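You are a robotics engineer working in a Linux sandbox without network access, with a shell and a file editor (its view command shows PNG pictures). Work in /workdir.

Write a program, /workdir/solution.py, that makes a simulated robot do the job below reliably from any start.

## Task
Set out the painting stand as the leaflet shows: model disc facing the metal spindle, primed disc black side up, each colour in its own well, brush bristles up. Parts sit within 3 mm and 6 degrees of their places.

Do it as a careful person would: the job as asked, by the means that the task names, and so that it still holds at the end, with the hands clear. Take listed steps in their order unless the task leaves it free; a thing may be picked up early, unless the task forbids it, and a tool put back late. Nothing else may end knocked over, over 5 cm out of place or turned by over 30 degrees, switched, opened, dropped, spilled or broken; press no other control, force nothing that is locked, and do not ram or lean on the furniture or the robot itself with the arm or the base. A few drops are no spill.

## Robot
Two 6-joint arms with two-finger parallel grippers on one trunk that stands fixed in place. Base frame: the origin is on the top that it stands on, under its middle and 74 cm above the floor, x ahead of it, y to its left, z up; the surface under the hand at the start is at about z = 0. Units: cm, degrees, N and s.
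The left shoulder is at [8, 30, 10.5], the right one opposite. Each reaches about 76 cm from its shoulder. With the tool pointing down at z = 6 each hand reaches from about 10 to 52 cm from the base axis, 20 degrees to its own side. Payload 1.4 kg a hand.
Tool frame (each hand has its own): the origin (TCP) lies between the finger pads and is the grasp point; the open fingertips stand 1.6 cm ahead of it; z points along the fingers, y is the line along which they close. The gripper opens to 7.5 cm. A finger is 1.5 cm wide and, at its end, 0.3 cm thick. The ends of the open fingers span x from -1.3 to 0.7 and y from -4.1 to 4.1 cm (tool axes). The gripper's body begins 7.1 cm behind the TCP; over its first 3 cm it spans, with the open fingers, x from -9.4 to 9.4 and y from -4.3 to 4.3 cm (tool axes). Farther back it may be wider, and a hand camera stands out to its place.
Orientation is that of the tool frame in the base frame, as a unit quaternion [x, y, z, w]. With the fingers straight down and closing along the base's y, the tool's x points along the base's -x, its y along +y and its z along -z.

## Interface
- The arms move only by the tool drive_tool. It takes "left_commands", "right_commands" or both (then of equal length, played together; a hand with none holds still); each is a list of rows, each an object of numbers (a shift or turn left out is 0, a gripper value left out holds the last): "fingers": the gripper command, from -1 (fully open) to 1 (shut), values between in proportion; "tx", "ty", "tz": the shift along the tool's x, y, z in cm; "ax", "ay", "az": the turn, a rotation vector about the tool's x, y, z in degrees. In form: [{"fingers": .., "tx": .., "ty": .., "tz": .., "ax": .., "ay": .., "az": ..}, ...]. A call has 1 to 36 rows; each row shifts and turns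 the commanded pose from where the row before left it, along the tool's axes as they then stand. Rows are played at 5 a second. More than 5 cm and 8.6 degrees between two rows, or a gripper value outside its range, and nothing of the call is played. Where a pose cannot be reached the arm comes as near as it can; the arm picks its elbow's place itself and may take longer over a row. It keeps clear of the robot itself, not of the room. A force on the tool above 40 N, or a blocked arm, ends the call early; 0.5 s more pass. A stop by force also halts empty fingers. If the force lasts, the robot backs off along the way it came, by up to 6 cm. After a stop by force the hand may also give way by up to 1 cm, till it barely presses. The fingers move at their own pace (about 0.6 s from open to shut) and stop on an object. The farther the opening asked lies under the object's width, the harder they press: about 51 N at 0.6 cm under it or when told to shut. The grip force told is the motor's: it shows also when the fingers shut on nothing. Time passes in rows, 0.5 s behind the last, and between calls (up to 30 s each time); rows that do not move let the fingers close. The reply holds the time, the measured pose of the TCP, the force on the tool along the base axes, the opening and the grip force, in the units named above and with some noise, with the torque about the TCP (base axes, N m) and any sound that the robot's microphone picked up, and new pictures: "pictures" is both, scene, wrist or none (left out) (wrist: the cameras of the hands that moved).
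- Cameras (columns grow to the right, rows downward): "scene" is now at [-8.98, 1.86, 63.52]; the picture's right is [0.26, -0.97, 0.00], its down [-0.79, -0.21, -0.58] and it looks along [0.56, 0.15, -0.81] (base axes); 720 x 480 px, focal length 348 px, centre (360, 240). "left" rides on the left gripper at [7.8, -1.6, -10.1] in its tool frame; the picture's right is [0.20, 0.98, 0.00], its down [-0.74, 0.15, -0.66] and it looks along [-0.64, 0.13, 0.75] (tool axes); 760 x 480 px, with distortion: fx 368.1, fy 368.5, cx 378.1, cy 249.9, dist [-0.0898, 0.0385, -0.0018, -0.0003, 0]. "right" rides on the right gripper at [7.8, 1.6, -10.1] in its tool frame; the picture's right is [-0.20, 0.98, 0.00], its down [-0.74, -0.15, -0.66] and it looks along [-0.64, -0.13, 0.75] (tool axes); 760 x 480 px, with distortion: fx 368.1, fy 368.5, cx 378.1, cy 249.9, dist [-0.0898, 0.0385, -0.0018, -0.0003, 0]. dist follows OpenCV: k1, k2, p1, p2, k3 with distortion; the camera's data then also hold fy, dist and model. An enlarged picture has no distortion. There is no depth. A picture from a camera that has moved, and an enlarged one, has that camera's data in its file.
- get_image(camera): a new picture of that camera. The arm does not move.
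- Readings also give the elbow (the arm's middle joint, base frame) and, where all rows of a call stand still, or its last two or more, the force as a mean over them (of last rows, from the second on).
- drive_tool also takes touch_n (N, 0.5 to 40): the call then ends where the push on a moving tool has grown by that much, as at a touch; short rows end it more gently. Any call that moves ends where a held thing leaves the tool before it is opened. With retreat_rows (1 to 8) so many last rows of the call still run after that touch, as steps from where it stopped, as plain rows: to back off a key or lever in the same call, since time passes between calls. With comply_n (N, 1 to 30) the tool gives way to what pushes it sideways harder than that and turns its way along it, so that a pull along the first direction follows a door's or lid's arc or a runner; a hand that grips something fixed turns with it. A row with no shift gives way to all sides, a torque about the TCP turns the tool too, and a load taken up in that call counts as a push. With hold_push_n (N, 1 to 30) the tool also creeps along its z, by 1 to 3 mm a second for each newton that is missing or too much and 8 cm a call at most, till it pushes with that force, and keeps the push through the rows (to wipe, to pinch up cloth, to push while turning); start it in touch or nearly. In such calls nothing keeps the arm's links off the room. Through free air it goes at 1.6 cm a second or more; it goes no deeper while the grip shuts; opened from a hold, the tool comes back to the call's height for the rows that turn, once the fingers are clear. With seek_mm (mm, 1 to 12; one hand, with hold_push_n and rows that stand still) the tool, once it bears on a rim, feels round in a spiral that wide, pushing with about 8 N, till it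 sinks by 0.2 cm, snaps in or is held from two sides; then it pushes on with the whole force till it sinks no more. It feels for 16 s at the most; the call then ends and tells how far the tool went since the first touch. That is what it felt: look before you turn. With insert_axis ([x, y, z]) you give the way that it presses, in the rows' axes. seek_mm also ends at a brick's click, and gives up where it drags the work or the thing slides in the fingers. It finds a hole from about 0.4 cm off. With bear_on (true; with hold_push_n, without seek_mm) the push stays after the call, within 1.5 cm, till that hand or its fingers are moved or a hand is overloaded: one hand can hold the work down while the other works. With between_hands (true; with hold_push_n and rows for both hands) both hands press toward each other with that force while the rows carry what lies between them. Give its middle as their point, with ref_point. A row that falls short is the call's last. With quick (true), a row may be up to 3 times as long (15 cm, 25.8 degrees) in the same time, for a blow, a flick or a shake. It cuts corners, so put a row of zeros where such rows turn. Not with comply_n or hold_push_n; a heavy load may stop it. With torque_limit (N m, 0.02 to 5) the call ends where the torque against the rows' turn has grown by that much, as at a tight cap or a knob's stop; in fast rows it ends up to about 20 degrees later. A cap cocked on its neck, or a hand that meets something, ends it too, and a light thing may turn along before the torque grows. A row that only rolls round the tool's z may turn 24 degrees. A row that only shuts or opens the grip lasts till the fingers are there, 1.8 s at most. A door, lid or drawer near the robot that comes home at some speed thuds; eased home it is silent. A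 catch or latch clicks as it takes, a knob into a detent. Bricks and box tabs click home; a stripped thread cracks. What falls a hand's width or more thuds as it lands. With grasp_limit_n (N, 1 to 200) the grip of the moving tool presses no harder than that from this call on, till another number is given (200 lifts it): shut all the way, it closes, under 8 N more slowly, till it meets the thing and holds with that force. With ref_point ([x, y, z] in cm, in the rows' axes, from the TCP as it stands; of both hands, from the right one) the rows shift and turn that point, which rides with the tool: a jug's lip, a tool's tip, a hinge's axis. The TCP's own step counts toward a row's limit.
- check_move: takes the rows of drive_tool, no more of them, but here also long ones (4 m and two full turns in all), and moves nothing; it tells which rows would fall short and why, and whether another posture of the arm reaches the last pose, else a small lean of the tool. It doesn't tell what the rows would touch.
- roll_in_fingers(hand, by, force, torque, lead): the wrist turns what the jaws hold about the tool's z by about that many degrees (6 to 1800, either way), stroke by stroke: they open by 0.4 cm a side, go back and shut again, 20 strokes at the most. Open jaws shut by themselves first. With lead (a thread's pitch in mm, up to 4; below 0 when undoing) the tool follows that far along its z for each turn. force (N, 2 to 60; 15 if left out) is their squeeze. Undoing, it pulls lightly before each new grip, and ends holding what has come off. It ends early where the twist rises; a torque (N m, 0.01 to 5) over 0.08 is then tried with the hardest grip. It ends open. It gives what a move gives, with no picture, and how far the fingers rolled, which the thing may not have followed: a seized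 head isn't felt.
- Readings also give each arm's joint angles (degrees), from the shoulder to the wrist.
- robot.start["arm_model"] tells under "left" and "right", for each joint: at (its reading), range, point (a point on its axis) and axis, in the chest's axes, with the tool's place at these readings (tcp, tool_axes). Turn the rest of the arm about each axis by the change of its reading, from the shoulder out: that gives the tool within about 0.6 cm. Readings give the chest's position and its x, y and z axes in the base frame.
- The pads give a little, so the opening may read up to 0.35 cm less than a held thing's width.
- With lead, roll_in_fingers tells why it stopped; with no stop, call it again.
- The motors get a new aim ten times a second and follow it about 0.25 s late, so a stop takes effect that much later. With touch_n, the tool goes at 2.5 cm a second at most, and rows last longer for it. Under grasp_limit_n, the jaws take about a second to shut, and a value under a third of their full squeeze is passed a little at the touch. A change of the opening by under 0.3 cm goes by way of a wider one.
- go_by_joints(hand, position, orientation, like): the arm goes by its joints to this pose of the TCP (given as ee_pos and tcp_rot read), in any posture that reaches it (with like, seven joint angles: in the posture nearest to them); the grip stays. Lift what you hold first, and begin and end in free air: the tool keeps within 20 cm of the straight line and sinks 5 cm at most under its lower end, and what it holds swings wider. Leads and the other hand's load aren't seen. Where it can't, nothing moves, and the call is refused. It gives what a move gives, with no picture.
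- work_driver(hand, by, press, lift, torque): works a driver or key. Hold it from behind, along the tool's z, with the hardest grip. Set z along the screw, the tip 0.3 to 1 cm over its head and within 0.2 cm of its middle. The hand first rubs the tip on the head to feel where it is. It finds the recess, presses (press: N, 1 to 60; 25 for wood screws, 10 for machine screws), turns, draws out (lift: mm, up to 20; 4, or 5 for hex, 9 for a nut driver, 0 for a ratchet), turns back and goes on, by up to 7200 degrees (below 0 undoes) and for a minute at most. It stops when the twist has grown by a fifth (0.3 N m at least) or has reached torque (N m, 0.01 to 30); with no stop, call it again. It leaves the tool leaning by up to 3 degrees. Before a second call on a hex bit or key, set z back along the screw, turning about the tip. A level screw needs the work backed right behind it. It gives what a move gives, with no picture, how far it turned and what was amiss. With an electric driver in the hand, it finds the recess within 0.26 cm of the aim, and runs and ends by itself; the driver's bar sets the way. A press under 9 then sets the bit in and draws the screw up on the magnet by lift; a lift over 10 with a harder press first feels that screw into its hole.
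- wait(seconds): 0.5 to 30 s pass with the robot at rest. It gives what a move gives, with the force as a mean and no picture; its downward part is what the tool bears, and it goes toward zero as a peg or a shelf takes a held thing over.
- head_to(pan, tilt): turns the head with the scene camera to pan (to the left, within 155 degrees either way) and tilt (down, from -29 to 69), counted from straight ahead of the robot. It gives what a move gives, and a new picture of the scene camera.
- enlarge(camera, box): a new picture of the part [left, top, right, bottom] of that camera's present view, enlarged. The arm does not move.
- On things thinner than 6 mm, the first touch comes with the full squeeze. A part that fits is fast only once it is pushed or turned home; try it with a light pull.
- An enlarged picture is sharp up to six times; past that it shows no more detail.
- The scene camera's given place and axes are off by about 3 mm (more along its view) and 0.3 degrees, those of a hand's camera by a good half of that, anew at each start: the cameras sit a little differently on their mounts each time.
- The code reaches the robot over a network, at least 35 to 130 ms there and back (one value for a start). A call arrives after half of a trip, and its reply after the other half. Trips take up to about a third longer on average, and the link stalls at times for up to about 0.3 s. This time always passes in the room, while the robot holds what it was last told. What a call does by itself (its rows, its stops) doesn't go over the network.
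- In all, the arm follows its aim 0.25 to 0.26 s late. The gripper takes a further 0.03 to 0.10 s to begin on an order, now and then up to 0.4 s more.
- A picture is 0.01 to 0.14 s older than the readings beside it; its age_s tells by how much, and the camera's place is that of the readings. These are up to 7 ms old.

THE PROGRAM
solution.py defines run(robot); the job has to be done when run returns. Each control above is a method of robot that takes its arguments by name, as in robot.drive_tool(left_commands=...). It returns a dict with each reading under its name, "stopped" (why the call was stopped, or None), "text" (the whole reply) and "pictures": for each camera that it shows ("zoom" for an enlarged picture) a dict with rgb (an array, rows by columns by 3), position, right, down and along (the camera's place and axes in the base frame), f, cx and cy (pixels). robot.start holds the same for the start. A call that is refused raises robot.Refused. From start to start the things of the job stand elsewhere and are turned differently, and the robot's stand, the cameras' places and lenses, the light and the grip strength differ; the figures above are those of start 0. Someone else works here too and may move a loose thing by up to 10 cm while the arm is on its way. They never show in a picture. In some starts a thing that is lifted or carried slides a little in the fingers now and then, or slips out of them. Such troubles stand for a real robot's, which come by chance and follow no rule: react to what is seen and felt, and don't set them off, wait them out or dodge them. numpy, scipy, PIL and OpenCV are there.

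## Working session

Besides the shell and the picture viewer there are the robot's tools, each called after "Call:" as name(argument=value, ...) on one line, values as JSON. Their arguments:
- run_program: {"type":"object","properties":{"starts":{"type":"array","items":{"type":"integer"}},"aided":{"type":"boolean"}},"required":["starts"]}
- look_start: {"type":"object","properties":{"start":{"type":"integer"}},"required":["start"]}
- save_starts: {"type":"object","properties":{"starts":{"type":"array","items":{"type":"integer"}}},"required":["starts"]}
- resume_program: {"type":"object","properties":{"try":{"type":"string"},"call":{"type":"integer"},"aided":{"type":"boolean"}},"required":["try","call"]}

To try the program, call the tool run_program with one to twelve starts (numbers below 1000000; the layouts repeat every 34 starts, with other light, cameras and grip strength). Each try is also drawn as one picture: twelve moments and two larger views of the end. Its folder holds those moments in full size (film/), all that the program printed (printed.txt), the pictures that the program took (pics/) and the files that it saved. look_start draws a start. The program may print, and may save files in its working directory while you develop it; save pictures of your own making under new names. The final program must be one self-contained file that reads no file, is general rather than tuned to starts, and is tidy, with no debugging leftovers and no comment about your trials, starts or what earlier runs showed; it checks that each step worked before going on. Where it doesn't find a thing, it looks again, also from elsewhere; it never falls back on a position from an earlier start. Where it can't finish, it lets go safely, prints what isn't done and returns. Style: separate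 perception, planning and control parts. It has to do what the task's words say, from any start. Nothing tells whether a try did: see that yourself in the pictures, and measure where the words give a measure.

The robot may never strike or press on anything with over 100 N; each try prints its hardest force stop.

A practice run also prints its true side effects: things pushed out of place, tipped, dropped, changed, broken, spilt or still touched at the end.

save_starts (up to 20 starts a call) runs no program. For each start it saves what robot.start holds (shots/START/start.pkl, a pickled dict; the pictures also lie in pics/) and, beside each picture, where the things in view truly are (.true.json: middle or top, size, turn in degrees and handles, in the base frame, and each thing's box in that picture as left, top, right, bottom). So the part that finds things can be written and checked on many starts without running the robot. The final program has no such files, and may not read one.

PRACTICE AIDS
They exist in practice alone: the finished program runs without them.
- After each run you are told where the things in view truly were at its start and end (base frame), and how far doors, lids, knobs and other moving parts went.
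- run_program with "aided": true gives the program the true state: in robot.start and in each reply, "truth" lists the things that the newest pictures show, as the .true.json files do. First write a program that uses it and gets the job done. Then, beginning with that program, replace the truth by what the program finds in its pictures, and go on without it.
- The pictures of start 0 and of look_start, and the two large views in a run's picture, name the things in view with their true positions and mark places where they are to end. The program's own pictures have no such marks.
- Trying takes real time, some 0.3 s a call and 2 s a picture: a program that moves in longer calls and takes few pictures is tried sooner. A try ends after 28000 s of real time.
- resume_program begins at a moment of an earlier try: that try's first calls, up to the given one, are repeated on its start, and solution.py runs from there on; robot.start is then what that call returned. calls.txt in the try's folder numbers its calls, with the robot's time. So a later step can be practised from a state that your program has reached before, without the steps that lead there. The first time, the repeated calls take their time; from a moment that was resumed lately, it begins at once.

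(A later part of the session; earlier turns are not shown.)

```bash
cd /workdir; cat src/c_things.py src/d_fitting.py
```

```text
# ======================================================================================
# The things' models
# ======================================================================================
# An edge source is a function of the eye's place that gives points on visible edges, and the
# edges' directions there.


def lathe(profile, step, centre=(0, 0), creases=(), bare=()):
    """Outline of a body of revolution. The profile lists (radius, z) with the body on its left;
    rings named in creases show wherever they face the eye, and those in bare never do."""
    profile, centre = np.array(profile, float), np.r_[centre, 0]
    slopes = unit(np.diff(profile, axis=0))
    normals = np.c_[slopes[:, 1], -slopes[:, 0]]

    def edges(eye):
        eye = eye - centre
        far, bearing = max(np.hypot(eye[0], eye[1]), 1e-6), np.arctan2(eye[1], eye[0])
        found = [np.zeros((0, 6))]
        for i, (radius, z) in enumerate(profile[:-1]):
            if i > 0 and i not in bare:
                points, ways = ring(radius, z, step)
                sight = np.c_[points[:, :2] @ eye[:2] / radius - radius, eye[2] - points[:, 2]]
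                before, after = sight @ normals[i - 1] > 0, sight @ normals[i] > 0
                found.append(np.c_[points, ways][before | after if i in creases else before != after])
            count = int(norm(profile[i + 1] - profile[i]) / step)
            cosine = (radius - normals[i, 1] * (eye[2] - z) / (normals[i, 0] + 1e-9)) / far
            if count and normals[i, 0] > 0 and abs(cosine) < 1:
                line = np.linspace(profile[i], profile[i + 1], 2 * count + 1)[1::2]
                for angle in (bearing - np.arccos(cosine), bearing + np.arccos(cosine)):
                    plane = np.array([[np.cos(angle), np.sin(angle), 0], UP])
                    found.append(np.c_[line @ plane, np.tile(slopes[i] @ plane, (count, 1))])
        found = np.concatenate(found)
        return found[:, :3] + centre, found[:, 3:]
    return edges


def ring(radius, z, step):
    angles = np.linspace(0, 2 * np.pi, max(12, int(2 * np.pi * radius / step)), endpoint=False)
    c, s = np.cos(angles), np.sin(angles)
    return np.c_[radius * c, radius * s, np.full(len(c), z)], np.c_[-s, c, 0 * c]


def line(start, end, step, facing=None):
    start, end = np.array(start, float), np.array(end, float)
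    points = np.linspace(start, end, 2 * max(2, int(norm(end - start) / step)) + 1)[1::2]
    ways = np.tile(unit(end - start), (len(points), 1))

    def edges(eye):
        count = len(points) if facing is None or unit(eye - start) @ facing > 0.1 else 0
        return points[:count], ways[:count]
    return edges


def slab(x, y, bottom, top, half_x, half_y, corner, step):
    """The straight edges of a block with rounded corners."""
    sources = []
    for out, half_out, half_on in (((1, 0, 0), half_x, half_y), ((0, 1, 0), half_y, half_x)):
        for out in (np.array(out), -np.array(out)):
            on = np.cross(UP, out) * (half_on - corner)
            for z, facing in ((top, None), (bottom, out)):
                middle = np.array([x, y, z]) + out * half_out
                sources.append(line(middle - on, middle + on, step, facing))
    return sources


def well(x, y, radius, rim, floor):
    """A round pit: its rim and what shows of its floor's edge."""
    points, ways = ring(radius, 0, 0.42)

    def edges(eye):
        sight = eye - (points + (x, y, floor))
        shows = norm((points + sight * (rim - floor) / sight[:, 2:])[:, :2]) < radius - 0.3
        return (np.vstack([points + (x, y, rim), points[shows] + (x, y, floor)]), np.vstack([ways, ways[shows]]))
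    return edges


class Shape:
    """A kind of thing: its edges, the solids that fill it, and spheres for when it is carried."""

    def __init__(self, sources, solids, balls=None, own_cover=()):
        self.sources, self.solids, self.balls, self.own_cover = sources, solids, balls, own_cover

    def edges(self, eye):
        points, ways = (np.concatenate(column) for column in zip(*(source(eye) for source in self.sources)))
        shows = np.ones(len(points), bool)
        for solid in self.own_cover:
            shows &= ~solid.hides(eye, points, 0.15) | (solid.distance(points) < 0.2)
        return points[shows], ways[shows]


# The stand: origin under its middle, x toward the wells, y toward the slot.
STAND_TOP, WELL_FLOOR, PLATE_TOP, PIN_TOP = 2.77, 1.37, 8.49, 9.85
SPINDLE, SLOT, BRUSH_HOLE = (-7.8, -2.8), (-8.4, 7.4), (0.4, 4.5)
WELLS = {'white': (5.8, 6.4), 'blue': (12.4, 6.4), 'green': (5.8, 0.0), 'violet': (12.4, 0.0),
         'red': (5.8, -6.4), 'yellow': (12.4, -6.4)}
SPINDLE_SOLIDS = [block(*SPINDLE, STAND_TOP, 4.2, 2.25), block(*SPINDLE, 4.2, 7.8, 1.1),
                  block(*SPINDLE, 7.8, PLATE_TOP, 2.7), block(*SPINDLE, PLATE_TOP, PIN_TOP, 0.7)]
STAND = Shape(
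    slab(0, 0, 0.17, STAND_TOP, 16, 9.8, 1.5, 0.6)
    + [well(x, y, 2.09, 2.66, WELL_FLOOR) for x, y in WELLS.values()] + [well(*BRUSH_HOLE, 0.48, 2.68, 0)]
    + [line((SLOT[X] - 4.2, y, 2.72), (SLOT[X] + 4.2, y, 2.72), 0.5) for y in (SLOT[Y] - 0.16, SLOT[Y] + 0.16)]
    + [line((x, SLOT[Y] - 0.08, 2.72), (x, SLOT[Y] + 0.08, 2.72), 1) for x in (SLOT[X] - 4.48, SLOT[X] + 4.48)]
    + [lathe([(0, 7.79), (2.7, 7.79), (2.7, PLATE_TOP), (0, PLATE_TOP)], 0.4, SPINDLE, creases=[2], bare=[1])],
    [block(0, 0, 0, STAND_TOP, 16, 9.8)] + SPINDLE_SOLIDS, own_cover=SPINDLE_SOLIDS)

# The board with the brush's block, the discs' holder, and the leaflet (origin at its lower edge).
BOARD_TOP, BLOCK = 0.9, (-3.6, 7.8)
BLOCK_SOLID = block(*BLOCK, BOARD_TOP, 3.5, 2, 2)
BOARD = Shape(slab(0, 0, 0, BOARD_TOP, 10.5, 10.5, 1, 0.8) + slab(*BLOCK, BOARD_TOP, 3.5, 2, 2, 0.6, 0.4),
              [block(0, 0, 0, BOARD_TOP, 10.5, 10.5), BLOCK_SOLID], own_cover=[BLOCK_SOLID])
HOLDER_SLOTS = (-3.5, 3.5)
HOLDER = Shape(slab(0, 0, 0, 3.2, 6.5, 7, 0.8, 0.5), [block(0, 0, 0, 3.2, 6.5, 7)],
               own_cover=[Solid(shift(0, y, 7) @ turn(X, 90 * DEG), (6, 6, 0.4), True) for y in HOLDER_SLOTS])
SHEET = turn(X, 62 * DEG)
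LEAFLET = Shape(
    [line(*carry(SHEET, np.array([(*a, 0), (*b, 0)])), 1.2)
     for x0, y0, x1, y1 in ((-21, 0.1, 21, 30.3), (4.5, 1.3, 15.7, 8.2), (-20.1, 9.7, 20.1, 18.5))
     for a, b in (((x0, y0), (x1, y0)), ((x0, y1), (x1, y1)), ((x0, y0), (x0, y1)), ((x1, y0), (x1, y1)))],
    [Solid(SHEET @ shift(0, 15, -0.3), (21, 15, 0.4)), block(0, 13, 0, 12, 19, 6.5), block(0, 9.6, 0, 1, 21, 9.6)])
TOP_VIEW_PANEL = SHEET @ shift(10.1, 4.75)

# The parts: origin in the middle, z toward a jar's lid, a disc's painted face or the bristles.
JAR_RADIUS, JAR_HALF = 2.0, 2.3
JAR = Shape(
    [lathe([(0, -2.3), (1.78, -2.3), (1.975, -1.93), (1.975, 1.1), (1.99, 2.05), (1.925, 2.31), (0, 2.31)],
           0.22, creases=[1, 3, 5], bare=[4])],
    [block(0, 0, -JAR_HALF, JAR_HALF, JAR_RADIUS)],
    Balls(np.vstack([ring(1.3, z, 1)[0][::2] for z in (-1.6, 0, 1.6)]), 0.8))
LABELLED_JAR = Shape(
    JAR.sources + [lathe([(1.975, z - 0.01), (1.975, z), (1.975, z + 0.01)], 0.33, creases=[1]) for z in (-1.31, 0.53)],
    JAR.solids, JAR.balls)
DISC_RADIUS = 6.0
DISC = Shape([lathe([(0, -0.03), (5.975, -0.03), (5.975, 0.03), (0, 0.03)], 0.25)],
             [block(0, 0, -0.07, 0.07, DISC_RADIUS)],
             Balls(np.vstack([ring(5.7, 0, 1.3)[0], ring(3, 0, 2)[0]]), 0.3))
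BRUSH_HALF = 8.75
BRUSH = Shape(
    [lathe([(0, -8.75), (0.3, -8.75), (0.42, -8.45), (0.425, 2.3), (0.37, 3.85), (0.38, 5.2)], 0.2, creases=[4])]
    + [line((x, 0, 6.3), (x, 0, 8.7), 0.3) for x in (-0.54, 0.54)] + [line((-0.4, 0, 8.75), (0.4, 0, 8.75), 0.2)],
    [block(0, 0, -BRUSH_HALF, BRUSH_HALF, 0.45)], Balls.row((0, 0, -8.3), (0, 0, 8.3), 0.5, 18))

# The parts in the leaflet's order, each with its shape and its place on the stand.
MODEL_DISC, PRIMED_DISC = 'model disc', 'primed disc'
PARTS = {MODEL_DISC: (DISC, shift(*SLOT, 6.9) @ turn(X, 90 * DEG)),
         PRIMED_DISC: (DISC, shift(*SPINDLE, PLATE_TOP + 0.06)),
         **{colour: (JAR if colour == 'white' else LABELLED_JAR, shift(x, y, WELL_FLOOR + JAR_HALF))
            for colour, (x, y) in WELLS.items()},
         'brush': (BRUSH, shift(*BRUSH_HOLE, 0.6 + BRUSH_HALF))}
FLOORS = ('stand', 'board', 'holder')
SHAPES = {'stand': STAND, 'board': BOARD, 'leaflet': LEAFLET, 'holder': HOLDER,
          **{name: shape for name, (shape, _) in PARTS.items()}}


class World:
    """The poses of the things that are not in a hand: of those found, and the last ones of those missed.
    Refuted poses are those at which a hand has looked in vain."""

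    def __init__(self):
        self.poses, self.missed, self.refuted, self.room = {}, {}, [], None

    def miss(self, names):
        self.missed.update({name: self.poses.pop(name) for name in names if name in self.poses})

    def put(self, name, pose):
        """Notes a thing's pose. The parts that sit in the stand go with it."""
        before = self.missed.pop(name, pose)
        for poses, part in product((self.poses, self.missed), PARTS if name == 'stand' else ()):
            if part in poses and apart(poses[part], before @ PARTS[part][1])[0] < 1:
                poses[part] = pose @ inv(before) @ poses[part]
        self.poses[name] = pose

    def fence_in(self):
        """Walls may stand anywhere beyond the things of the job, so the arms keep to a box round those."""
        places = np.array([pose[:3, 3] for pose in self.poses.values()])
        behind_leaflet = carry(self.poses['leaflet'], np.array([(-21, 19.3, 0), (21, 19.3, 0)]))
        low = np.array([-35, min(-42, places[:, Y].min() - 26), 0])
        high = np.array([max(*behind_leaflet[:, X], *places[:, X] + 7), max(42, places[:, Y].max() + 26), 75])
        self.room = Solid(shift(*(low + high) / 2), (high - low) / 2)

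    def solids(self, without=()):
        return ROBOT_FIXED + [solid.at(pose) for name, pose in self.poses.items() if name not in without
                              for solid in SHAPES[name].solids]

    def obstacles(self, without=()):
        """The solids, with those of the missed things, which may only be hidden."""
        return self.solids(without) + [solid.at(pose) for name, pose in self.missed.items() for solid in SHAPES[name].solids]

    def goal(self, name):
        return self.poses['stand'] @ PARTS[name][1]

    def floor_at(self, point):
        """The height of what a part would rest on there."""
        if 'stand' in self.poses and any(norm(self.goal(colour)[:2, 3] - point[:2]) < 1.2 for colour in WELLS):
            return WELL_FLOOR
        slabs = [SHAPES[name].solids[0].at(self.poses[name]) for name in FLOORS if name in self.poses]
        return max([2 * one.half[Z] for one in slabs if one.distance(np.r_[point[:2], 0.5]) < 0], default=0.0)
# ======================================================================================
# Perception: fitting a shape to a picture
# ======================================================================================

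# Quality is the share of the visible edges that the picture bears out; shown is the visible share.
Sighting = namedtuple('Sighting', 'pose cov camera camera_cov quality shown')
EDGE_DIRECTIONS = 8


def camera_pose(picture):
    left, _, right = np.linalg.svd(np.c_[picture['right'], picture['down'], picture['along']])
    pose = shift(*picture['position'])
    pose[:3, :3] = left @ right
    return pose


def sample(image, pixels):
    grid = np.atleast_2d(pixels[..., 0]).astype(np.float32), np.atleast_2d(pixels[..., 1]).astype(np.float32)
    values = cv2.remap(image, *grid, cv2.INTER_LINEAR, borderMode=cv2.BORDER_REPLICATE)
    return values.reshape(pixels.shape[:-1] + image.shape[2:])


class View:
    """A picture, the pose of its camera with that pose's covariance, and the arms in its way."""

    def __init__(self, picture, pose, cov, cover):
        self.rgb, self.pose, self.cov, self.cover = picture['rgb'], pose, cov, list(cover)
        self.size = np.array(self.rgb.shape[1::-1])
        self.focal = np.array([picture['f'], picture.get('fy', picture['f'])])
        self.centre = np.array([picture['cx'], picture['cy']]) - 0.5
        self.distortion = picture.get('dist')
        self.edge_levels, self.colours, self.hsv = {}, None, None

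    def from_pose(self, pose, cov):
        """The same picture with another estimate of its camera."""
        view = copy(self)
        view.pose, view.cov, view.cover = pose, cov, [body.at(pose @ inv(self.pose)) for body in self.cover]
        return view

    def pixels(self, points):
        """Pixels of points that are given in the camera's axes."""
        flat = points[..., :2] / np.maximum(points[..., 2:], 0.5)
        if self.distortion is not None:
            k1, k2, p1, p2 = self.distortion[:4]
            square = (flat ** 2).sum(-1, keepdims=True)
            flat = flat * (1 + square * (k1 + square * k2) + 2 * flat @ [[p2], [p1]]) + square * [p2, p1]
        return flat * self.focal + self.centre

    def project(self, points):
        return self.pixels(carry(inv(self.pose), points))

    def behind(self, points, z):
        """Where the sight lines through the points reach a height."""
        eye = self.pose[:3, 3]
        return eye + (points - eye) * (z - eye[Z]) / np.minimum(points[..., Z:] - eye[Z], -0.01)

    def sees(self, points, solids=()):
        local = carry(inv(self.pose), points)
        pixels = self.pixels(local)
        shows = (local[:, 2] > 2) & (pixels > 3).all(1) & (pixels < self.size - 4).all(1)
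        for bodies, margin in ((self.cover, 0.15), (solids, -0.06)):
            for body in bodies:
                shows[shows] = ~body.hides(self.pose[:3, 3], points[shows], margin)
        return shows

    def visible_edges(self, shape, relative, solids):
        """The edges that show of a shape with this pose in the camera's axes, and their share."""
        points, ways = shape.edges(inv(relative)[:3, 3])
        shows = self.sees(carry(self.pose @ relative, points), solids)
        return points[shows], ways[shows], shows.mean()

    def outline(self, relative, points, ways):
        """Pixels of edge points, and the edges' directions in the picture."""
        pixels = self.pixels(carry(relative, points))
        return pixels, unit(self.pixels(carry(relative, points + 0.01 * ways)) - pixels)

    def balance_on(self, points):
        """Takes the colour that shows at these points of the table as a light grey."""
        grey = np.median(sample(self.rgb, self.project(points)) if len(points) else self.rgb.reshape(-1, 3), 0)
        self.colours = cv2.GaussianBlur((self.rgb * 0.7 / grey).astype(np.float32), (0, 0), 0.8)
        self.hsv = cv2.cvtColor(self.colours, cv2.COLOR_RGB2HSV)

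    @cached_property
    def lab(self):
        lab = cv2.cvtColor(self.rgb.astype(np.float32) / 255, cv2.COLOR_RGB2Lab)
        return cv2.GaussianBlur(lab, (0, 0), 0.8) * np.float32([1, 1.3, 1.3])

    @cached_property
    def faintest_edge(self):
        return max(0.7, 1.6 * np.median(norm(self.lab[::4, 1::4] - self.lab[::4, ::4])))

    @cached_property
    def edge_maps(self):
        """For each direction, how surely an edge runs that way through each pixel."""
        dx, dy = (cv2.Sobel(self.lab, -1, *order, scale=1 / 8) for order in ((1, 0), (0, 1)))
        xx, xy, yy = (np.einsum('ijk,ijk->ij', a, b) for a, b in ((dx, dx), (dx, dy), (dy, dy)))
        angles = np.arange(EDGE_DIRECTIONS, dtype=np.float32)[:, None, None] * np.pi / EDGE_DIRECTIONS
        c, s = np.cos(angles), np.sin(angles)
        across = np.sqrt(np.abs(xx * s * s - 2 * c * s * xy + yy * c * c))
        strength = across - 1.5 * np.roll(across, EDGE_DIRECTIONS // 2, 0)
        return np.clip(strength / self.faintest_edge / 2 - 0.4, 0, 1)

    def edge_score(self, pixels, ways, level):
        """How well outlines agree with the picture's edges, within about 2 ** level pixels."""
        cell = 2 ** level
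        if level not in self.edge_levels:
            maps = np.dstack([cv2.resize(one, tuple(self.size // cell), interpolation=cv2.INTER_AREA)
                              for one in self.edge_maps])
            maps = np.minimum(cv2.GaussianBlur(maps, (0, 0), 1.0) * cell * 1.3, 1)
            self.edge_levels[level] = np.pad(maps - 0.6 * maps.mean(2, keepdims=True), ((1, 1), (1, 1), (0, 0)))
        maps = self.edge_levels[level]
        cells = np.clip((pixels + 0.5) * (self.size // cell) / self.size + 1, 0, self.size // cell + 1).astype(int)
        turns = np.rint(np.arctan2(ways[..., 1], ways[..., 0]) / np.pi * EDGE_DIRECTIONS).astype(int)
        return maps[cells[..., 1], cells[..., 0], turns % EDGE_DIRECTIONS].mean(-1)

    def nearest_edges(self, pixels, ways, reach):
        """How far across each outline point the picture has an edge, and whether it has one."""
        steps = np.arange(-reach - 1, reach + 1.01, 0.5)
        across = pixels[:, None] + steps[:, None] * (ways[:, None, ::-1] * [1, -1])
        profiles = np.mean([sample(self.lab, across + k * ways[:, None]) for k in (-2, -1, 0, 1, 2)], 0)
        slopes = norm(profiles[:, 2:] - profiles[:, :-2]) / self.faintest_edge
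        before, here, after = slopes[:, :-2], slopes[:, 1:-1], slopes[:, 2:]
        peaks = (here > before) & (here >= after) & (here > 1)
        best = np.arange(len(pixels)), (peaks * np.minimum(here, 5) * np.exp(-(steps[2:-2] / reach) ** 2)).argmax(1)
        bend = np.minimum(before[best] - 2 * here[best] + after[best], -1e-6)
        return steps[2:-2][best[1]] + np.clip((before[best] - after[best]) / bend, -1, 1) / 4, peaks[best]


def search(view, shape, seeds, cov, solids):
    """Samples ever closer round the seeds. Gives the best few, each with its pose in the camera's axes."""
    rng = np.random.default_rng(0)
    trials = [(0.0, seed, inv(view.pose) @ seed) for seed in seeds] * int(np.ceil(3 / len(seeds)))
    for scale in 0.55 ** np.arange(8):
        results, scatter = [], 0
        for _, seed, relative in trials:
            points, ways, shown = view.visible_edges(shape, relative, solids)
            if len(points) < 12:
                continue
            thinned = slice(None, None, len(points) // 120 + 1)
            steps = scale * rng.multivariate_normal(np.zeros(6), cov + spread_at(view.cov, relative), 300)
            steps[0] = 0
            steps[:, 5] *= shape.balls is None
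            poses = relative @ twist(steps)
            pixels, ways = view.outline(poses, points[thinned], ways[thinned])
            scatter = scatter or np.median(norm(pixels - pixels[0]))
            scores = view.edge_score(pixels, ways, int(np.clip(np.log2(scatter / 2.5), 0, 4)))
            results.append((scores.max() * min(1, 2 * shown), seed, poses[scores.argmax()]))
        trials = sorted(results, key=lambda result: -result[0])[:max(3, len(results) * 6 // 10)]
        if scatter < 3:
            break
    return [trial[1:] for trial in trials[:4]]


def refine(view, shape, seed, cov, relative, solids):
    """Draws the outline onto the picture's edges by moving both the thing and the camera."""
    prior = block_diag(cov, view.cov) + 1e-10 * np.eye(12)
    state, nudges = np.zeros(12), np.vstack([np.zeros(12), 1e-5 * np.eye(12)])
    for reach in (6, 4, 3, 3):
        points, ways, shown = view.visible_edges(shape, relative, solids)
        if len(points) < 12:
            return Sighting(seed, cov, view.pose, view.cov, 0.0, shown)
        pixels, ways = view.outline(relative, points, ways)
        offsets, found = view.nearest_edges(pixels, ways, reach)
        error = np.hypot(0.35, 0.02 * view.focal[0] / carry(relative, points)[:, 2])
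        misses = offsets
        for _ in range(4):
            states = state + nudges
            poses = inv(view.pose @ twist(states[:, 6:])) @ seed @ twist(states[:, :6])
            moved = ((view.pixels(carry(poses, points)) - pixels) * ways[:, ::-1] * [1, -1]).sum(-1)
            slopes = (moved[1:] - moved[0]) / 1e-5
            weights = found / (error ** 2 + (misses * 2 / reach) ** 2) * min(1, 25 / len(points))
            posterior = np.linalg.inv((slopes * weights) @ slopes.T + np.linalg.inv(prior))
            step = posterior @ (slopes @ (weights * (offsets - moved[0])) - np.linalg.solve(prior, state))
            state, misses = state + step, offsets - moved[0] - step @ slopes
        pose, camera = seed @ twist(state[:6]), view.pose @ twist(state[6:])
        relative = inv(camera) @ pose
    strain = max(0.0, state @ np.linalg.solve(prior, state) - 12) / 100
    quality = np.mean(found / (1 + (misses / error / 2) ** 4)) - strain
    return Sighting(pose, posterior[:6, :6], camera, posterior[6:, 6:], quality, shown)


def locate(view, shape, seeds, cov, solids=()):
    """The best fit of a shape that lies near one of the seed poses."""
    sightings = [refine(view, shape, seed, cov, relative, solids)
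                 for seed, relative in search(view, shape, seeds, cov, solids)]
    return max(sightings, key=lambda sighting: sighting.quality * min(1, 2 * sighting.shown),
               default=Sighting(seeds[0], cov, view.pose, view.cov, 0.0, 0.0))
```

```bash
cd /workdir; cat src/e_survey.py; cat a22.py t5.py
```

```text
# ======================================================================================
# Perception: finding the things
# ======================================================================================

# Hue, its tolerance, and the ranges of saturation and brightness, the table counting as grey 0.7.
TINTS = {'stand': (22, 14, (0.25, 0.7), (0.1, 0.58)), 'board': (35, 12, (0.23, 0.58), (0.55, 2)),
         'blue': (206, 18, (0.45, 1), (0.2, 2)), 'green': (142, 25, (0.33, 1), (0.15, 2)),
         'violet': (270, 25, (0.33, 1), (0.15, 2)), 'red': (354, 14, (0.48, 1), (0.3, 2)),
         'yellow': (47, 12, (0.58, 1), (0.45, 2)), 'holder': (34, 12, (0.23, 0.6), (0.3, 2))}
TINTS.update(leaflet=TINTS['stand'], brush=TINTS['blue'])
STRAY = 42  # What lies farther than this to the side of the large things belongs to another job.
CELL = 0.8
TABLE_GRID = np.stack(np.meshgrid(np.arange(-12, 73, CELL), np.arange(-82, 75, CELL), [0.0], indexing='ij'), -1)[:, :, 0]
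TABLE_MIDDLE = TABLE_GRID[(np.abs(TABLE_GRID - (24, 0, 0)) < (25, 34, 1)).all(-1)][::3]
ON_TABLE = spread((1.5, 1.5, 0.03), (0.05, 0.05, 6))
# The play that a part has in its seat.
PLAY = {**dict.fromkeys(PARTS, spread((0.08, 0.08, 0.04), 0.7)),
        MODEL_DISC: spread_at(spread((0.3, 0.03, 0.06), (3, 0.5, 0)), shift(y=DISC_RADIUS)),
        'brush': spread_at(spread(0.05, (3, 3, 0.5)), shift(z=BRUSH_HALF - 1))}
END_OVER_END = turn(X, np.pi)


def attitudes(*tilts_and_counts):
    return np.concatenate([turn(Z, np.arange(count) * 2 * np.pi / count) @ turn(X, tilt * DEG)
                           for tilt, count in tilts_and_counts])


def tinted(hsv, name):
    hue, tolerance, saturation, brightness = TINTS[name]
    h, s, v = np.moveaxis(hsv, -1, 0)
    return ((np.abs((h - hue + 180) % 360 - 180) < tolerance)
            & (s >= saturation[0]) & (s <= saturation[1]) & (v > brightness[0]) & (v < brightness[1]))


def white_spots(hsv):
    """How far the cells of a map stand out as pale spots, rather than as strips or areas."""
    pale = hsv[..., 2] * (1 - hsv[..., 1])
    strips = [cv2.line(np.zeros((13, 13), np.uint8), (6 - x, 6 - y), (6 + x, 6 + y), 1)
              for x, y in np.rint(ring(6, 0, 1.55)[0][:12, :2]).astype(int).tolist()]
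    around = np.max([cv2.morphologyEx(pale, cv2.MORPH_OPEN, strip) for strip in strips], 0)
    return (hsv[..., 1] < 0.2) * np.clip((pale - np.maximum(around, 0.55)) / 0.15, 0, 1)


def believable(sighting, name):
    return sighting.quality > (0.68 if name in PARTS else 0.55) and sighting.shown > 0.3


class Finder:
    """Finds things in an overview, and checks them in the views that close_up gives of a thing at some poses."""

    def __init__(self, world, overview, close_up):
        self.world, self.overview, self.close_up = world, overview, close_up
        overview.balance_on(TABLE_MIDDLE[overview.sees(TABLE_MIDDLE, world.obstacles())])

    def find(self, name):
        """A sighting of the thing, or None."""
        shape, solids = SHAPES[name], self.world.solids([name])
        for seeds, cov in self.expectations(name):
            view = self.close_up(name, seeds)
            sighting = locate(view, shape, seeds, cov, solids)
            if self.convinces(sighting, name) and (shape is DISC or self.has_its_colours(name, view, sighting.pose)):
                return sighting
        for seeds, cov in self.guesses(name) if name in PARTS else self.rough_guesses(name):
            view = self.close_up(name, seeds if name in PARTS else seeds[:1])
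            sighting = locate(view, shape, seeds, cov, solids)
            if len(seeds) > 1 and name in PARTS:
                if min(sighting.quality, sighting.shown) < 0.45:
                    continue
                sighting = self.at_rest(name, view, self.way_round(name, view, sighting))
            if self.convinces(sighting, name) and self.has_its_colours(name, view, sighting.pose):
                return sighting
        return None

    def convinces(self, sighting, name):
        """Where a hand has looked in vain, only a clear sighting counts."""
        refuted = any(apart(pose, sighting.pose)[0] < 1.5 for pose in self.world.refuted)
        return believable(sighting, name) and sighting.quality > 0.8 * refuted

    def expectations(self, name):
        """Where a part was left, as sets of poses with their covariance."""
        if name in PARTS and name in self.world.missed:
            before = self.world.missed[name]
            if 'stand' in self.world.poses and apart(before, self.world.goal(name))[0] < 1:
                yield [self.world.goal(name)], PLAY[name]
            yield [before], spread(0.3, 3)

    def guesses(self, name):
        """Where else a part may be: in its holder, or loose wherever the overview shows the like of it."""
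        poses, shape = self.world.poses, SHAPES[name]
        if name in WELLS:
            for spot in self.peaks(name, 3.6, 1.3, 8):
                middle = self.overview.behind(spot, self.world.floor_at(spot) + 2.8) - 0.55 * UP
                yield shift(*middle) @ attitudes((0, 2), (18, 5), (90, 10)), spread(0.5, (9, 9, 0))
        if shape is DISC:
            for y in HOLDER_SLOTS if 'holder' in poses else ():
                foot = poses['holder'] @ shift(0, y, 1)
                if (inv(foot) @ self.overview.pose)[Y, 3] > 0:
                    foot = foot @ turn(Z, np.pi)
                upright = shift(z=DISC_RADIUS) @ turn(X, 90 * DEG)
                yield [foot @ upright], spread_at(spread(0.15, (3, 0, 1)), upright)
            for spot in self.circles(name, 3):
                middles = np.array([self.overview.behind(spot, z) for z in (0.5, 3, 6)])
                yield np.concatenate(shift(*middles.T)[:, None] @ attitudes((0, 1), (16, 6))), spread((0.7, 0.7, 1), (7, 7, 0))
        if shape is BRUSH:
            if 'board' in poses:
                yield [poses['board'] @ shift(*BLOCK, 1.1 + BRUSH_HALF)], PLAY[name] + spread(0.08, 0)
            for spot in self.peaks(name, 3.6, 3, 3):
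                middle = self.overview.behind(spot, self.world.floor_at(spot) + 1)
                yield shift(*middle) @ attitudes((90, 24)) @ shift(z=2.4), spread((0.8, 0.8, 1.5), (10, 6, 0))

    def rough_guesses(self, name):
        """Where the overview shows one of the large things."""
        if name == 'leaflet':
            spots = self.peaks(name, TOP_VIEW_PANEL[Z, 3], 3, 5)
            ways = turn(Z, np.arange(-126, -50, 12) * DEG) @ shift(*-TOP_VIEW_PANEL[:2, 3])
        else:
            spots = self.peaks(name, 0.5, 0.7 * SHAPES[name].solids[0].half[X], 3)
            ways = attitudes((0, 30))
        sightings = [locate(self.overview, SHAPES[name], shift(*spot[:2]) @ ways, ON_TABLE * 2,
                            self.world.solids([name])) for spot in spots]
        quarters = attitudes((0, 1 if name == 'leaflet' else 4))
        for sighting in sorted(sightings, key=lambda found: -found.quality * min(1, 2 * found.shown))[:2]:
            yield sighting.pose @ quarters, spread((0.5, 0.5, 0.05), (0.1, 0.1, 2))

    def peaks(self, name, z, radius, count):
        """The free places at a height where the overview shows most of a thing's colour."""
        view, grid = self.overview, TABLE_GRID + z * UP
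        hsv = sample(view.hsv, view.project(grid))
        mask = white_spots(hsv) if name == 'white' else tinted(hsv, name) * 1.0
        points, beneath = grid[mask > 0], FLOORS if name in PARTS else ()
        unexplained = view.sees(view.behind(points, 0.1), self.world.solids([name, *beneath]))
        mask[mask > 0] *= view.sees(points, self.world.solids([name])) * np.maximum(unexplained, 0.3 * (name in PARTS))
        return self.summits(name, cv2.GaussianBlur(mask, (0, 0), radius / CELL, borderType=cv2.BORDER_CONSTANT),
                            grid, 3 * radius, count)

    def circles(self, name, count):
        """The places where the overview shows the outline of a disc that lies about flat."""
        view, grid = self.overview, TABLE_GRID + 2 * UP
        middles = inv(view.pose) @ shift(*np.moveaxis(grid, -1, 0))
        scores = np.max([view.edge_score(*view.outline(middles @ way, *ring(DISC_RADIUS, 0, 1)), 1)
                         for way in attitudes((0, 1), (16, 6))], 0)
        others = [solid.at(pose) for other, pose in self.world.poses.items() if SHAPES[other] is DISC for solid in DISC.solids]
        scores *= view.sees(view.behind(grid, -1).reshape(-1, 3), others).reshape(scores.shape)
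        return self.summits(name, scores, grid, DISC_RADIUS, count)

    def summits(self, name, scores, grid, spacing, count):
        """The best places on a map of scores. Those far from the robot count less."""
        scores = scores * np.clip(1.8 - norm(grid - (25, 0, 0)) / 70, 0.3, 1)
        if name in PARTS and 'board' in self.world.poses:
            sides = [self.world.poses[floor][Y, 3] for floor in FLOORS if floor in self.world.poses]
            scores *= (grid[..., Y] > min(sides) - STRAY) & (grid[..., Y] < max(sides) + STRAY)
        spots = []
        while len(spots) < count and scores.max() > 0.06:
            spots.append(grid[np.unravel_index(scores.argmax(), scores.shape)])
            scores[norm(grid - spots[-1]) < spacing] = 0
        return spots

    def way_round(self, name, view, sighting):
        """A part's outline is much the same end over end: this takes the way that fits better."""
        if SHAPES[name] is DISC:
            faces_eye = (inv(sighting.pose) @ view.pose)[Z, 3] > 0
            hsv = self.face(name, self.overview, self.overview.hsv, sighting.pose)
            painted = np.sum((hsv[:, 2] < 0.42) & (hsv[:, 1] < 0.25)) > 0.25 * len(hsv)
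            return sighting if painted == faces_eye else sighting._replace(
                pose=sighting.pose @ END_OVER_END, cov=spread_at(sighting.cov, END_OVER_END))
        cov = spread((0.2, 0.2, 3 if name == 'brush' else 0.2), (3, 3, 0))
        both = [locate(view, SHAPES[name], [sighting.pose @ way], cov, self.world.solids([name]))
                for way in (SAME, END_OVER_END)]
        return max(both, key=lambda found: found.quality + 0.08 * found.pose[Z, Z])

    def at_rest(self, name, view, sighting):
        """One picture tells little of depth, so a part is taken to rest flat on what is under it, if that fits."""
        middle, axis = sighting.pose[:3, 3], sighting.pose[:3, Z]
        half, on_end = SHAPES[name].solids[0].half, abs(axis[Z]) > 0.7
        middle = view.behind(middle, self.world.floor_at(middle) + half[Z if on_end else X])
        cov = spread((0.4, 0.4, 0.1), 0.1) if on_end else spread((0.1, 0.4, 0.4), (4, 0.1, 0.1))
        seed = along(middle, axis * UP) if on_end else along(middle, axis * (1, 1, 0))
        flat = turn(Z, np.pi / 2)
        resting = locate(view, SHAPES[name], [seed @ flat], spread_at(cov, flat), self.world.solids([name]))
        return resting if resting.quality > sighting.quality - 0.06 and resting.shown > 0.8 * sighting.shown else sighting

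    def face(self, name, view, image, pose):
        """The colours in one of a view's images of what shows of a jar's upper end or a disc's side."""
        rings = [(1.2, 1.8 if pose[Z, Z] > -0.5 else -1.8)] if name in WELLS else [(radius, 0) for radius in (2, 3, 4, 5)]
        points = carry(pose, np.vstack([ring(radius, z, 0.3)[0] for radius, z in rings]))
        return sample(image, view.project(points))[view.sees(points, self.world.solids([name]))]

    def has_its_colours(self, name, view, pose):
        if name in WELLS:
            hsv = self.face(name, self.overview, self.overview.hsv, pose)
            return np.sum(hsv[:, 1] < 0.2 if name == 'white' else tinted(hsv, name)) > max(4, 0.4 * len(hsv))
        if SHAPES[name] is DISC and unit((inv(pose) @ view.pose)[:3, 3])[Z] > 0.1:
            lab = self.face(name, view, view.lab, pose)
            return len(lab) > 20 and (np.mean(norm(lab - np.median(lab, 0)) > 20) > 0.08) == (name == MODEL_DISC)
        return True


class Surveyor:
    """Keeps the world up to date with the head's camera, whose view of the stand defines the world's axes."""

    def __init__(self, robot, world, arms):
        self.robot, self.world, self.arms = robot, world, arms
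        self.correction, self.cov = SAME, spread((0.2, 0.2, 0.4), 0.25)
        self.overview, self.seen_in, self.covs = None, {}, {}

    def view(self, picture):
        cover = [arm.body() for arm in self.arms]
        return View(picture, camera_pose(picture) @ self.correction, self.cov, cover)

    def take_overview(self):
        self.overview = self.view(self.robot.get_image(camera='scene')['pictures']['scene'])
        return Finder(self.world, self.overview, self.close_up)

    def close_up(self, name, poses):
        """An enlarged view that shows a thing at any of these poses."""
        view = self.overview
        points = SHAPES[name].edges((inv(poses[0]) @ view.pose)[:3, 3])[0]
        pixels = view.project(np.vstack([carry(pose, points) for pose in poses]))
        half = np.array([3, 2]) * int(np.clip(np.max((np.ptp(pixels, axis=0) + 24) / (6, 4)), 20, view.size[1] // 4))
        middle = np.clip((pixels.min(0) + pixels.max(0)) / 2, half, view.size - half).astype(int)
        reply = self.robot.enlarge(camera='scene', box=np.r_[middle - half, middle + half].tolist())
        return self.view(reply['pictures']['zoom'])

    def doubt(self, *names):
        """The next survey finds these things anew, even if they look unmoved."""
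        for name in names:
            self.seen_in.pop(name, None)

    def survey(self, names=tuple(SHAPES)):
        """Finds what is new or has moved. Gives the names of the things that are nowhere to be seen."""
        finder = self.take_overview()
        held = [arm.part for arm in self.arms]
        stale = [name for name in names if name not in held and not self.looks_unmoved(name)]
        self.world.miss(stale)
        # A second round finds what the things found in the first one partly hide.
        for name in stale + stale[:-1]:
            if name not in self.world.poses:
                self.find(name, finder)
        return [name for name in stale if name not in self.world.poses]

    def blind_spots(self):
        """The middles of the larger areas that the head cannot see: behind the discs and the shoulders."""
        tall = [self.world.poses[disc][:3, 3] + 2 * UP for disc in (MODEL_DISC, PRIMED_DISC) if disc in self.world.poses]
        return self.overview.behind(np.array(tall + [arm_base(hand)[:3, 3] + 4 * UP for hand in SIDES]), 3.5)

    def search(self, view, names):
        """Looks for things in a picture from a hand."""
        finder = Finder(self.world, view, lambda *_: view)
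        for name in names:
            if name not in self.world.poses:
                self.find(name, finder)

    def looks_unmoved(self, name):
        if name not in self.world.poses or name not in self.seen_in:
            return False
        pose, then, now = self.world.poses[name], self.seen_in[name], self.overview
        points, ways, shown = now.visible_edges(SHAPES[name], inv(now.pose) @ pose, self.world.solids([name]) + then.cover)
        if shown < 0.2:
            return True
        colours = []
        for view in (then, now):
            pixels, slants = view.outline(inv(view.pose) @ pose, points, ways)
            colours.append(sample(view.colours, pixels + slants[:, ::-1] * [[[1.5, -1.5]], [[-1.5, 1.5]]]))
        return np.mean(norm(colours[0] - colours[1]) > 0.12) < 0.12

    def find(self, name, finder):
        sighting = finder.find(name)
        if sighting is None:
            return
        if name == 'stand' and self.correction is SAME:
            self.correction, self.cov = inv(self.overview.pose) @ sighting.camera, spread(0.02, 0.02)
            self.overview.pose, self.overview.cov = sighting.camera, self.cov
        self.world.put(name, sighting.pose)
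        self.seen_in[name], self.covs[name] = finder.overview, sighting.cov
from t5 import *
W=layout(int(sys.argv[1])); name=sys.argv[2]
for n in PARTS:
    if n==name: break
    W.poses[n]=W.goal(n)
R=Router(W,arms,name,HANDLING[name],[]); P=W.poses[name]; print(P[:3,3]); S=turn(Z,np.arange(72)*5*DEG)
for hand in SIDES:
  sp=R.spaces[hand]
  for side in (0,8,-8):
    res=[]
    for t in range(-45,66,5):
        T=P@S@turn(X,side*DEG)@axial_holds([t],[1.25])[0][0]; st=np.array([T,T@shift(z=-2.7),T@shift(z=-4),T@shift(z=-5.5),shift(z=2.5)@T,shift(z=5.5)@T]); q=sp.model.joints_for(st)
        for i in np.flatnonzero(np.isfinite(strain(q[0]))):
            th,ar,nd=sp.gaps(q[:,i]); th=(th-nd).min(1)
            if th[0]>0: res.append((ar.min(1)[:2].min()-.5*(hand==sys.argv[3]),t,np.degrees(q[0,i]).round(),(ar.min(1)-.5*(hand==sys.argv[3])).round(1),th.round(1)))
    for r in sorted(res,key=lambda r:-r[0])[:4 if side==0 else 1]: print(hand,side,*r[1:])
from dev import *
import types
def mount(h):
    d=pickle.load(open('shots/0/start.pkl','rb')); P=shift(*d[h+'_ee_pos']); P[:3,:3]=Rotation.from_quat(d[h+'_tcp_rot']).as_matrix(); return inv(P)@camera_pose(d['pictures'][h])
arms={h:Arm.__new__(Arm) for h in SIDES}
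for h,a in arms.items(): a.__dict__.update(hand=h,calibration=Calibration(h,mount(h)),balked=[],width=7.5,drift=SAME,joints=PARKED,part=None)
def layout(st):
    T={}
    for c in ('left','right','scene'): T.update(truths(json.load(open(f'shots/{st}/pics/000_{c}.true.json'))['things']))
    if 'leaflet' not in T: T['leaflet']=shift(59.5,-18.8 if st==32 else -8.,0.)@turn(Z,-82*DEG)@shift(y=-9.55)
    for n,y in((MODEL_DISC,3.75),(PRIMED_DISC,-3.25)): T[n]=T['holder']@shift(0,y,7.)@turn(X,87*DEG)
    for c in WELLS:
        if .3<T[c][2,2]<.99:
            l=(inv(T['board'])@T[c])[:2,3]; k=abs(l).argmax(); o=T['board'][:3,k]*np.sign(l[k]); T[c]=along(T[c][:3,3],UP+.31*o)
    W=World(); W.poses=T; W.fence_in(); return W
if __name__=='__main__':
  for st in map(int,sys.argv[1:]):
    W=layout(st); out=[]; t0=time.time()
    for n in PARTS:
        R=Router(W,arms,n,HANDLING[n],[]); a=R.first_stop(); s=f'{n[:2]} {a.cost:.0f}'
        if np.isfinite(a.cost):
            b=R.next_stop(a.hand,a.hold); s+=a.hand[0].upper()+('h' if b.partner is not None else 't' if apart(b.pose,W.goal(n))[0]>1 else '')
        out.append(s); W.poses[n]=W.goal(n)
    print(st,' '.join(out),f'{time.time()-t0:.0f}s',flush=True)
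```

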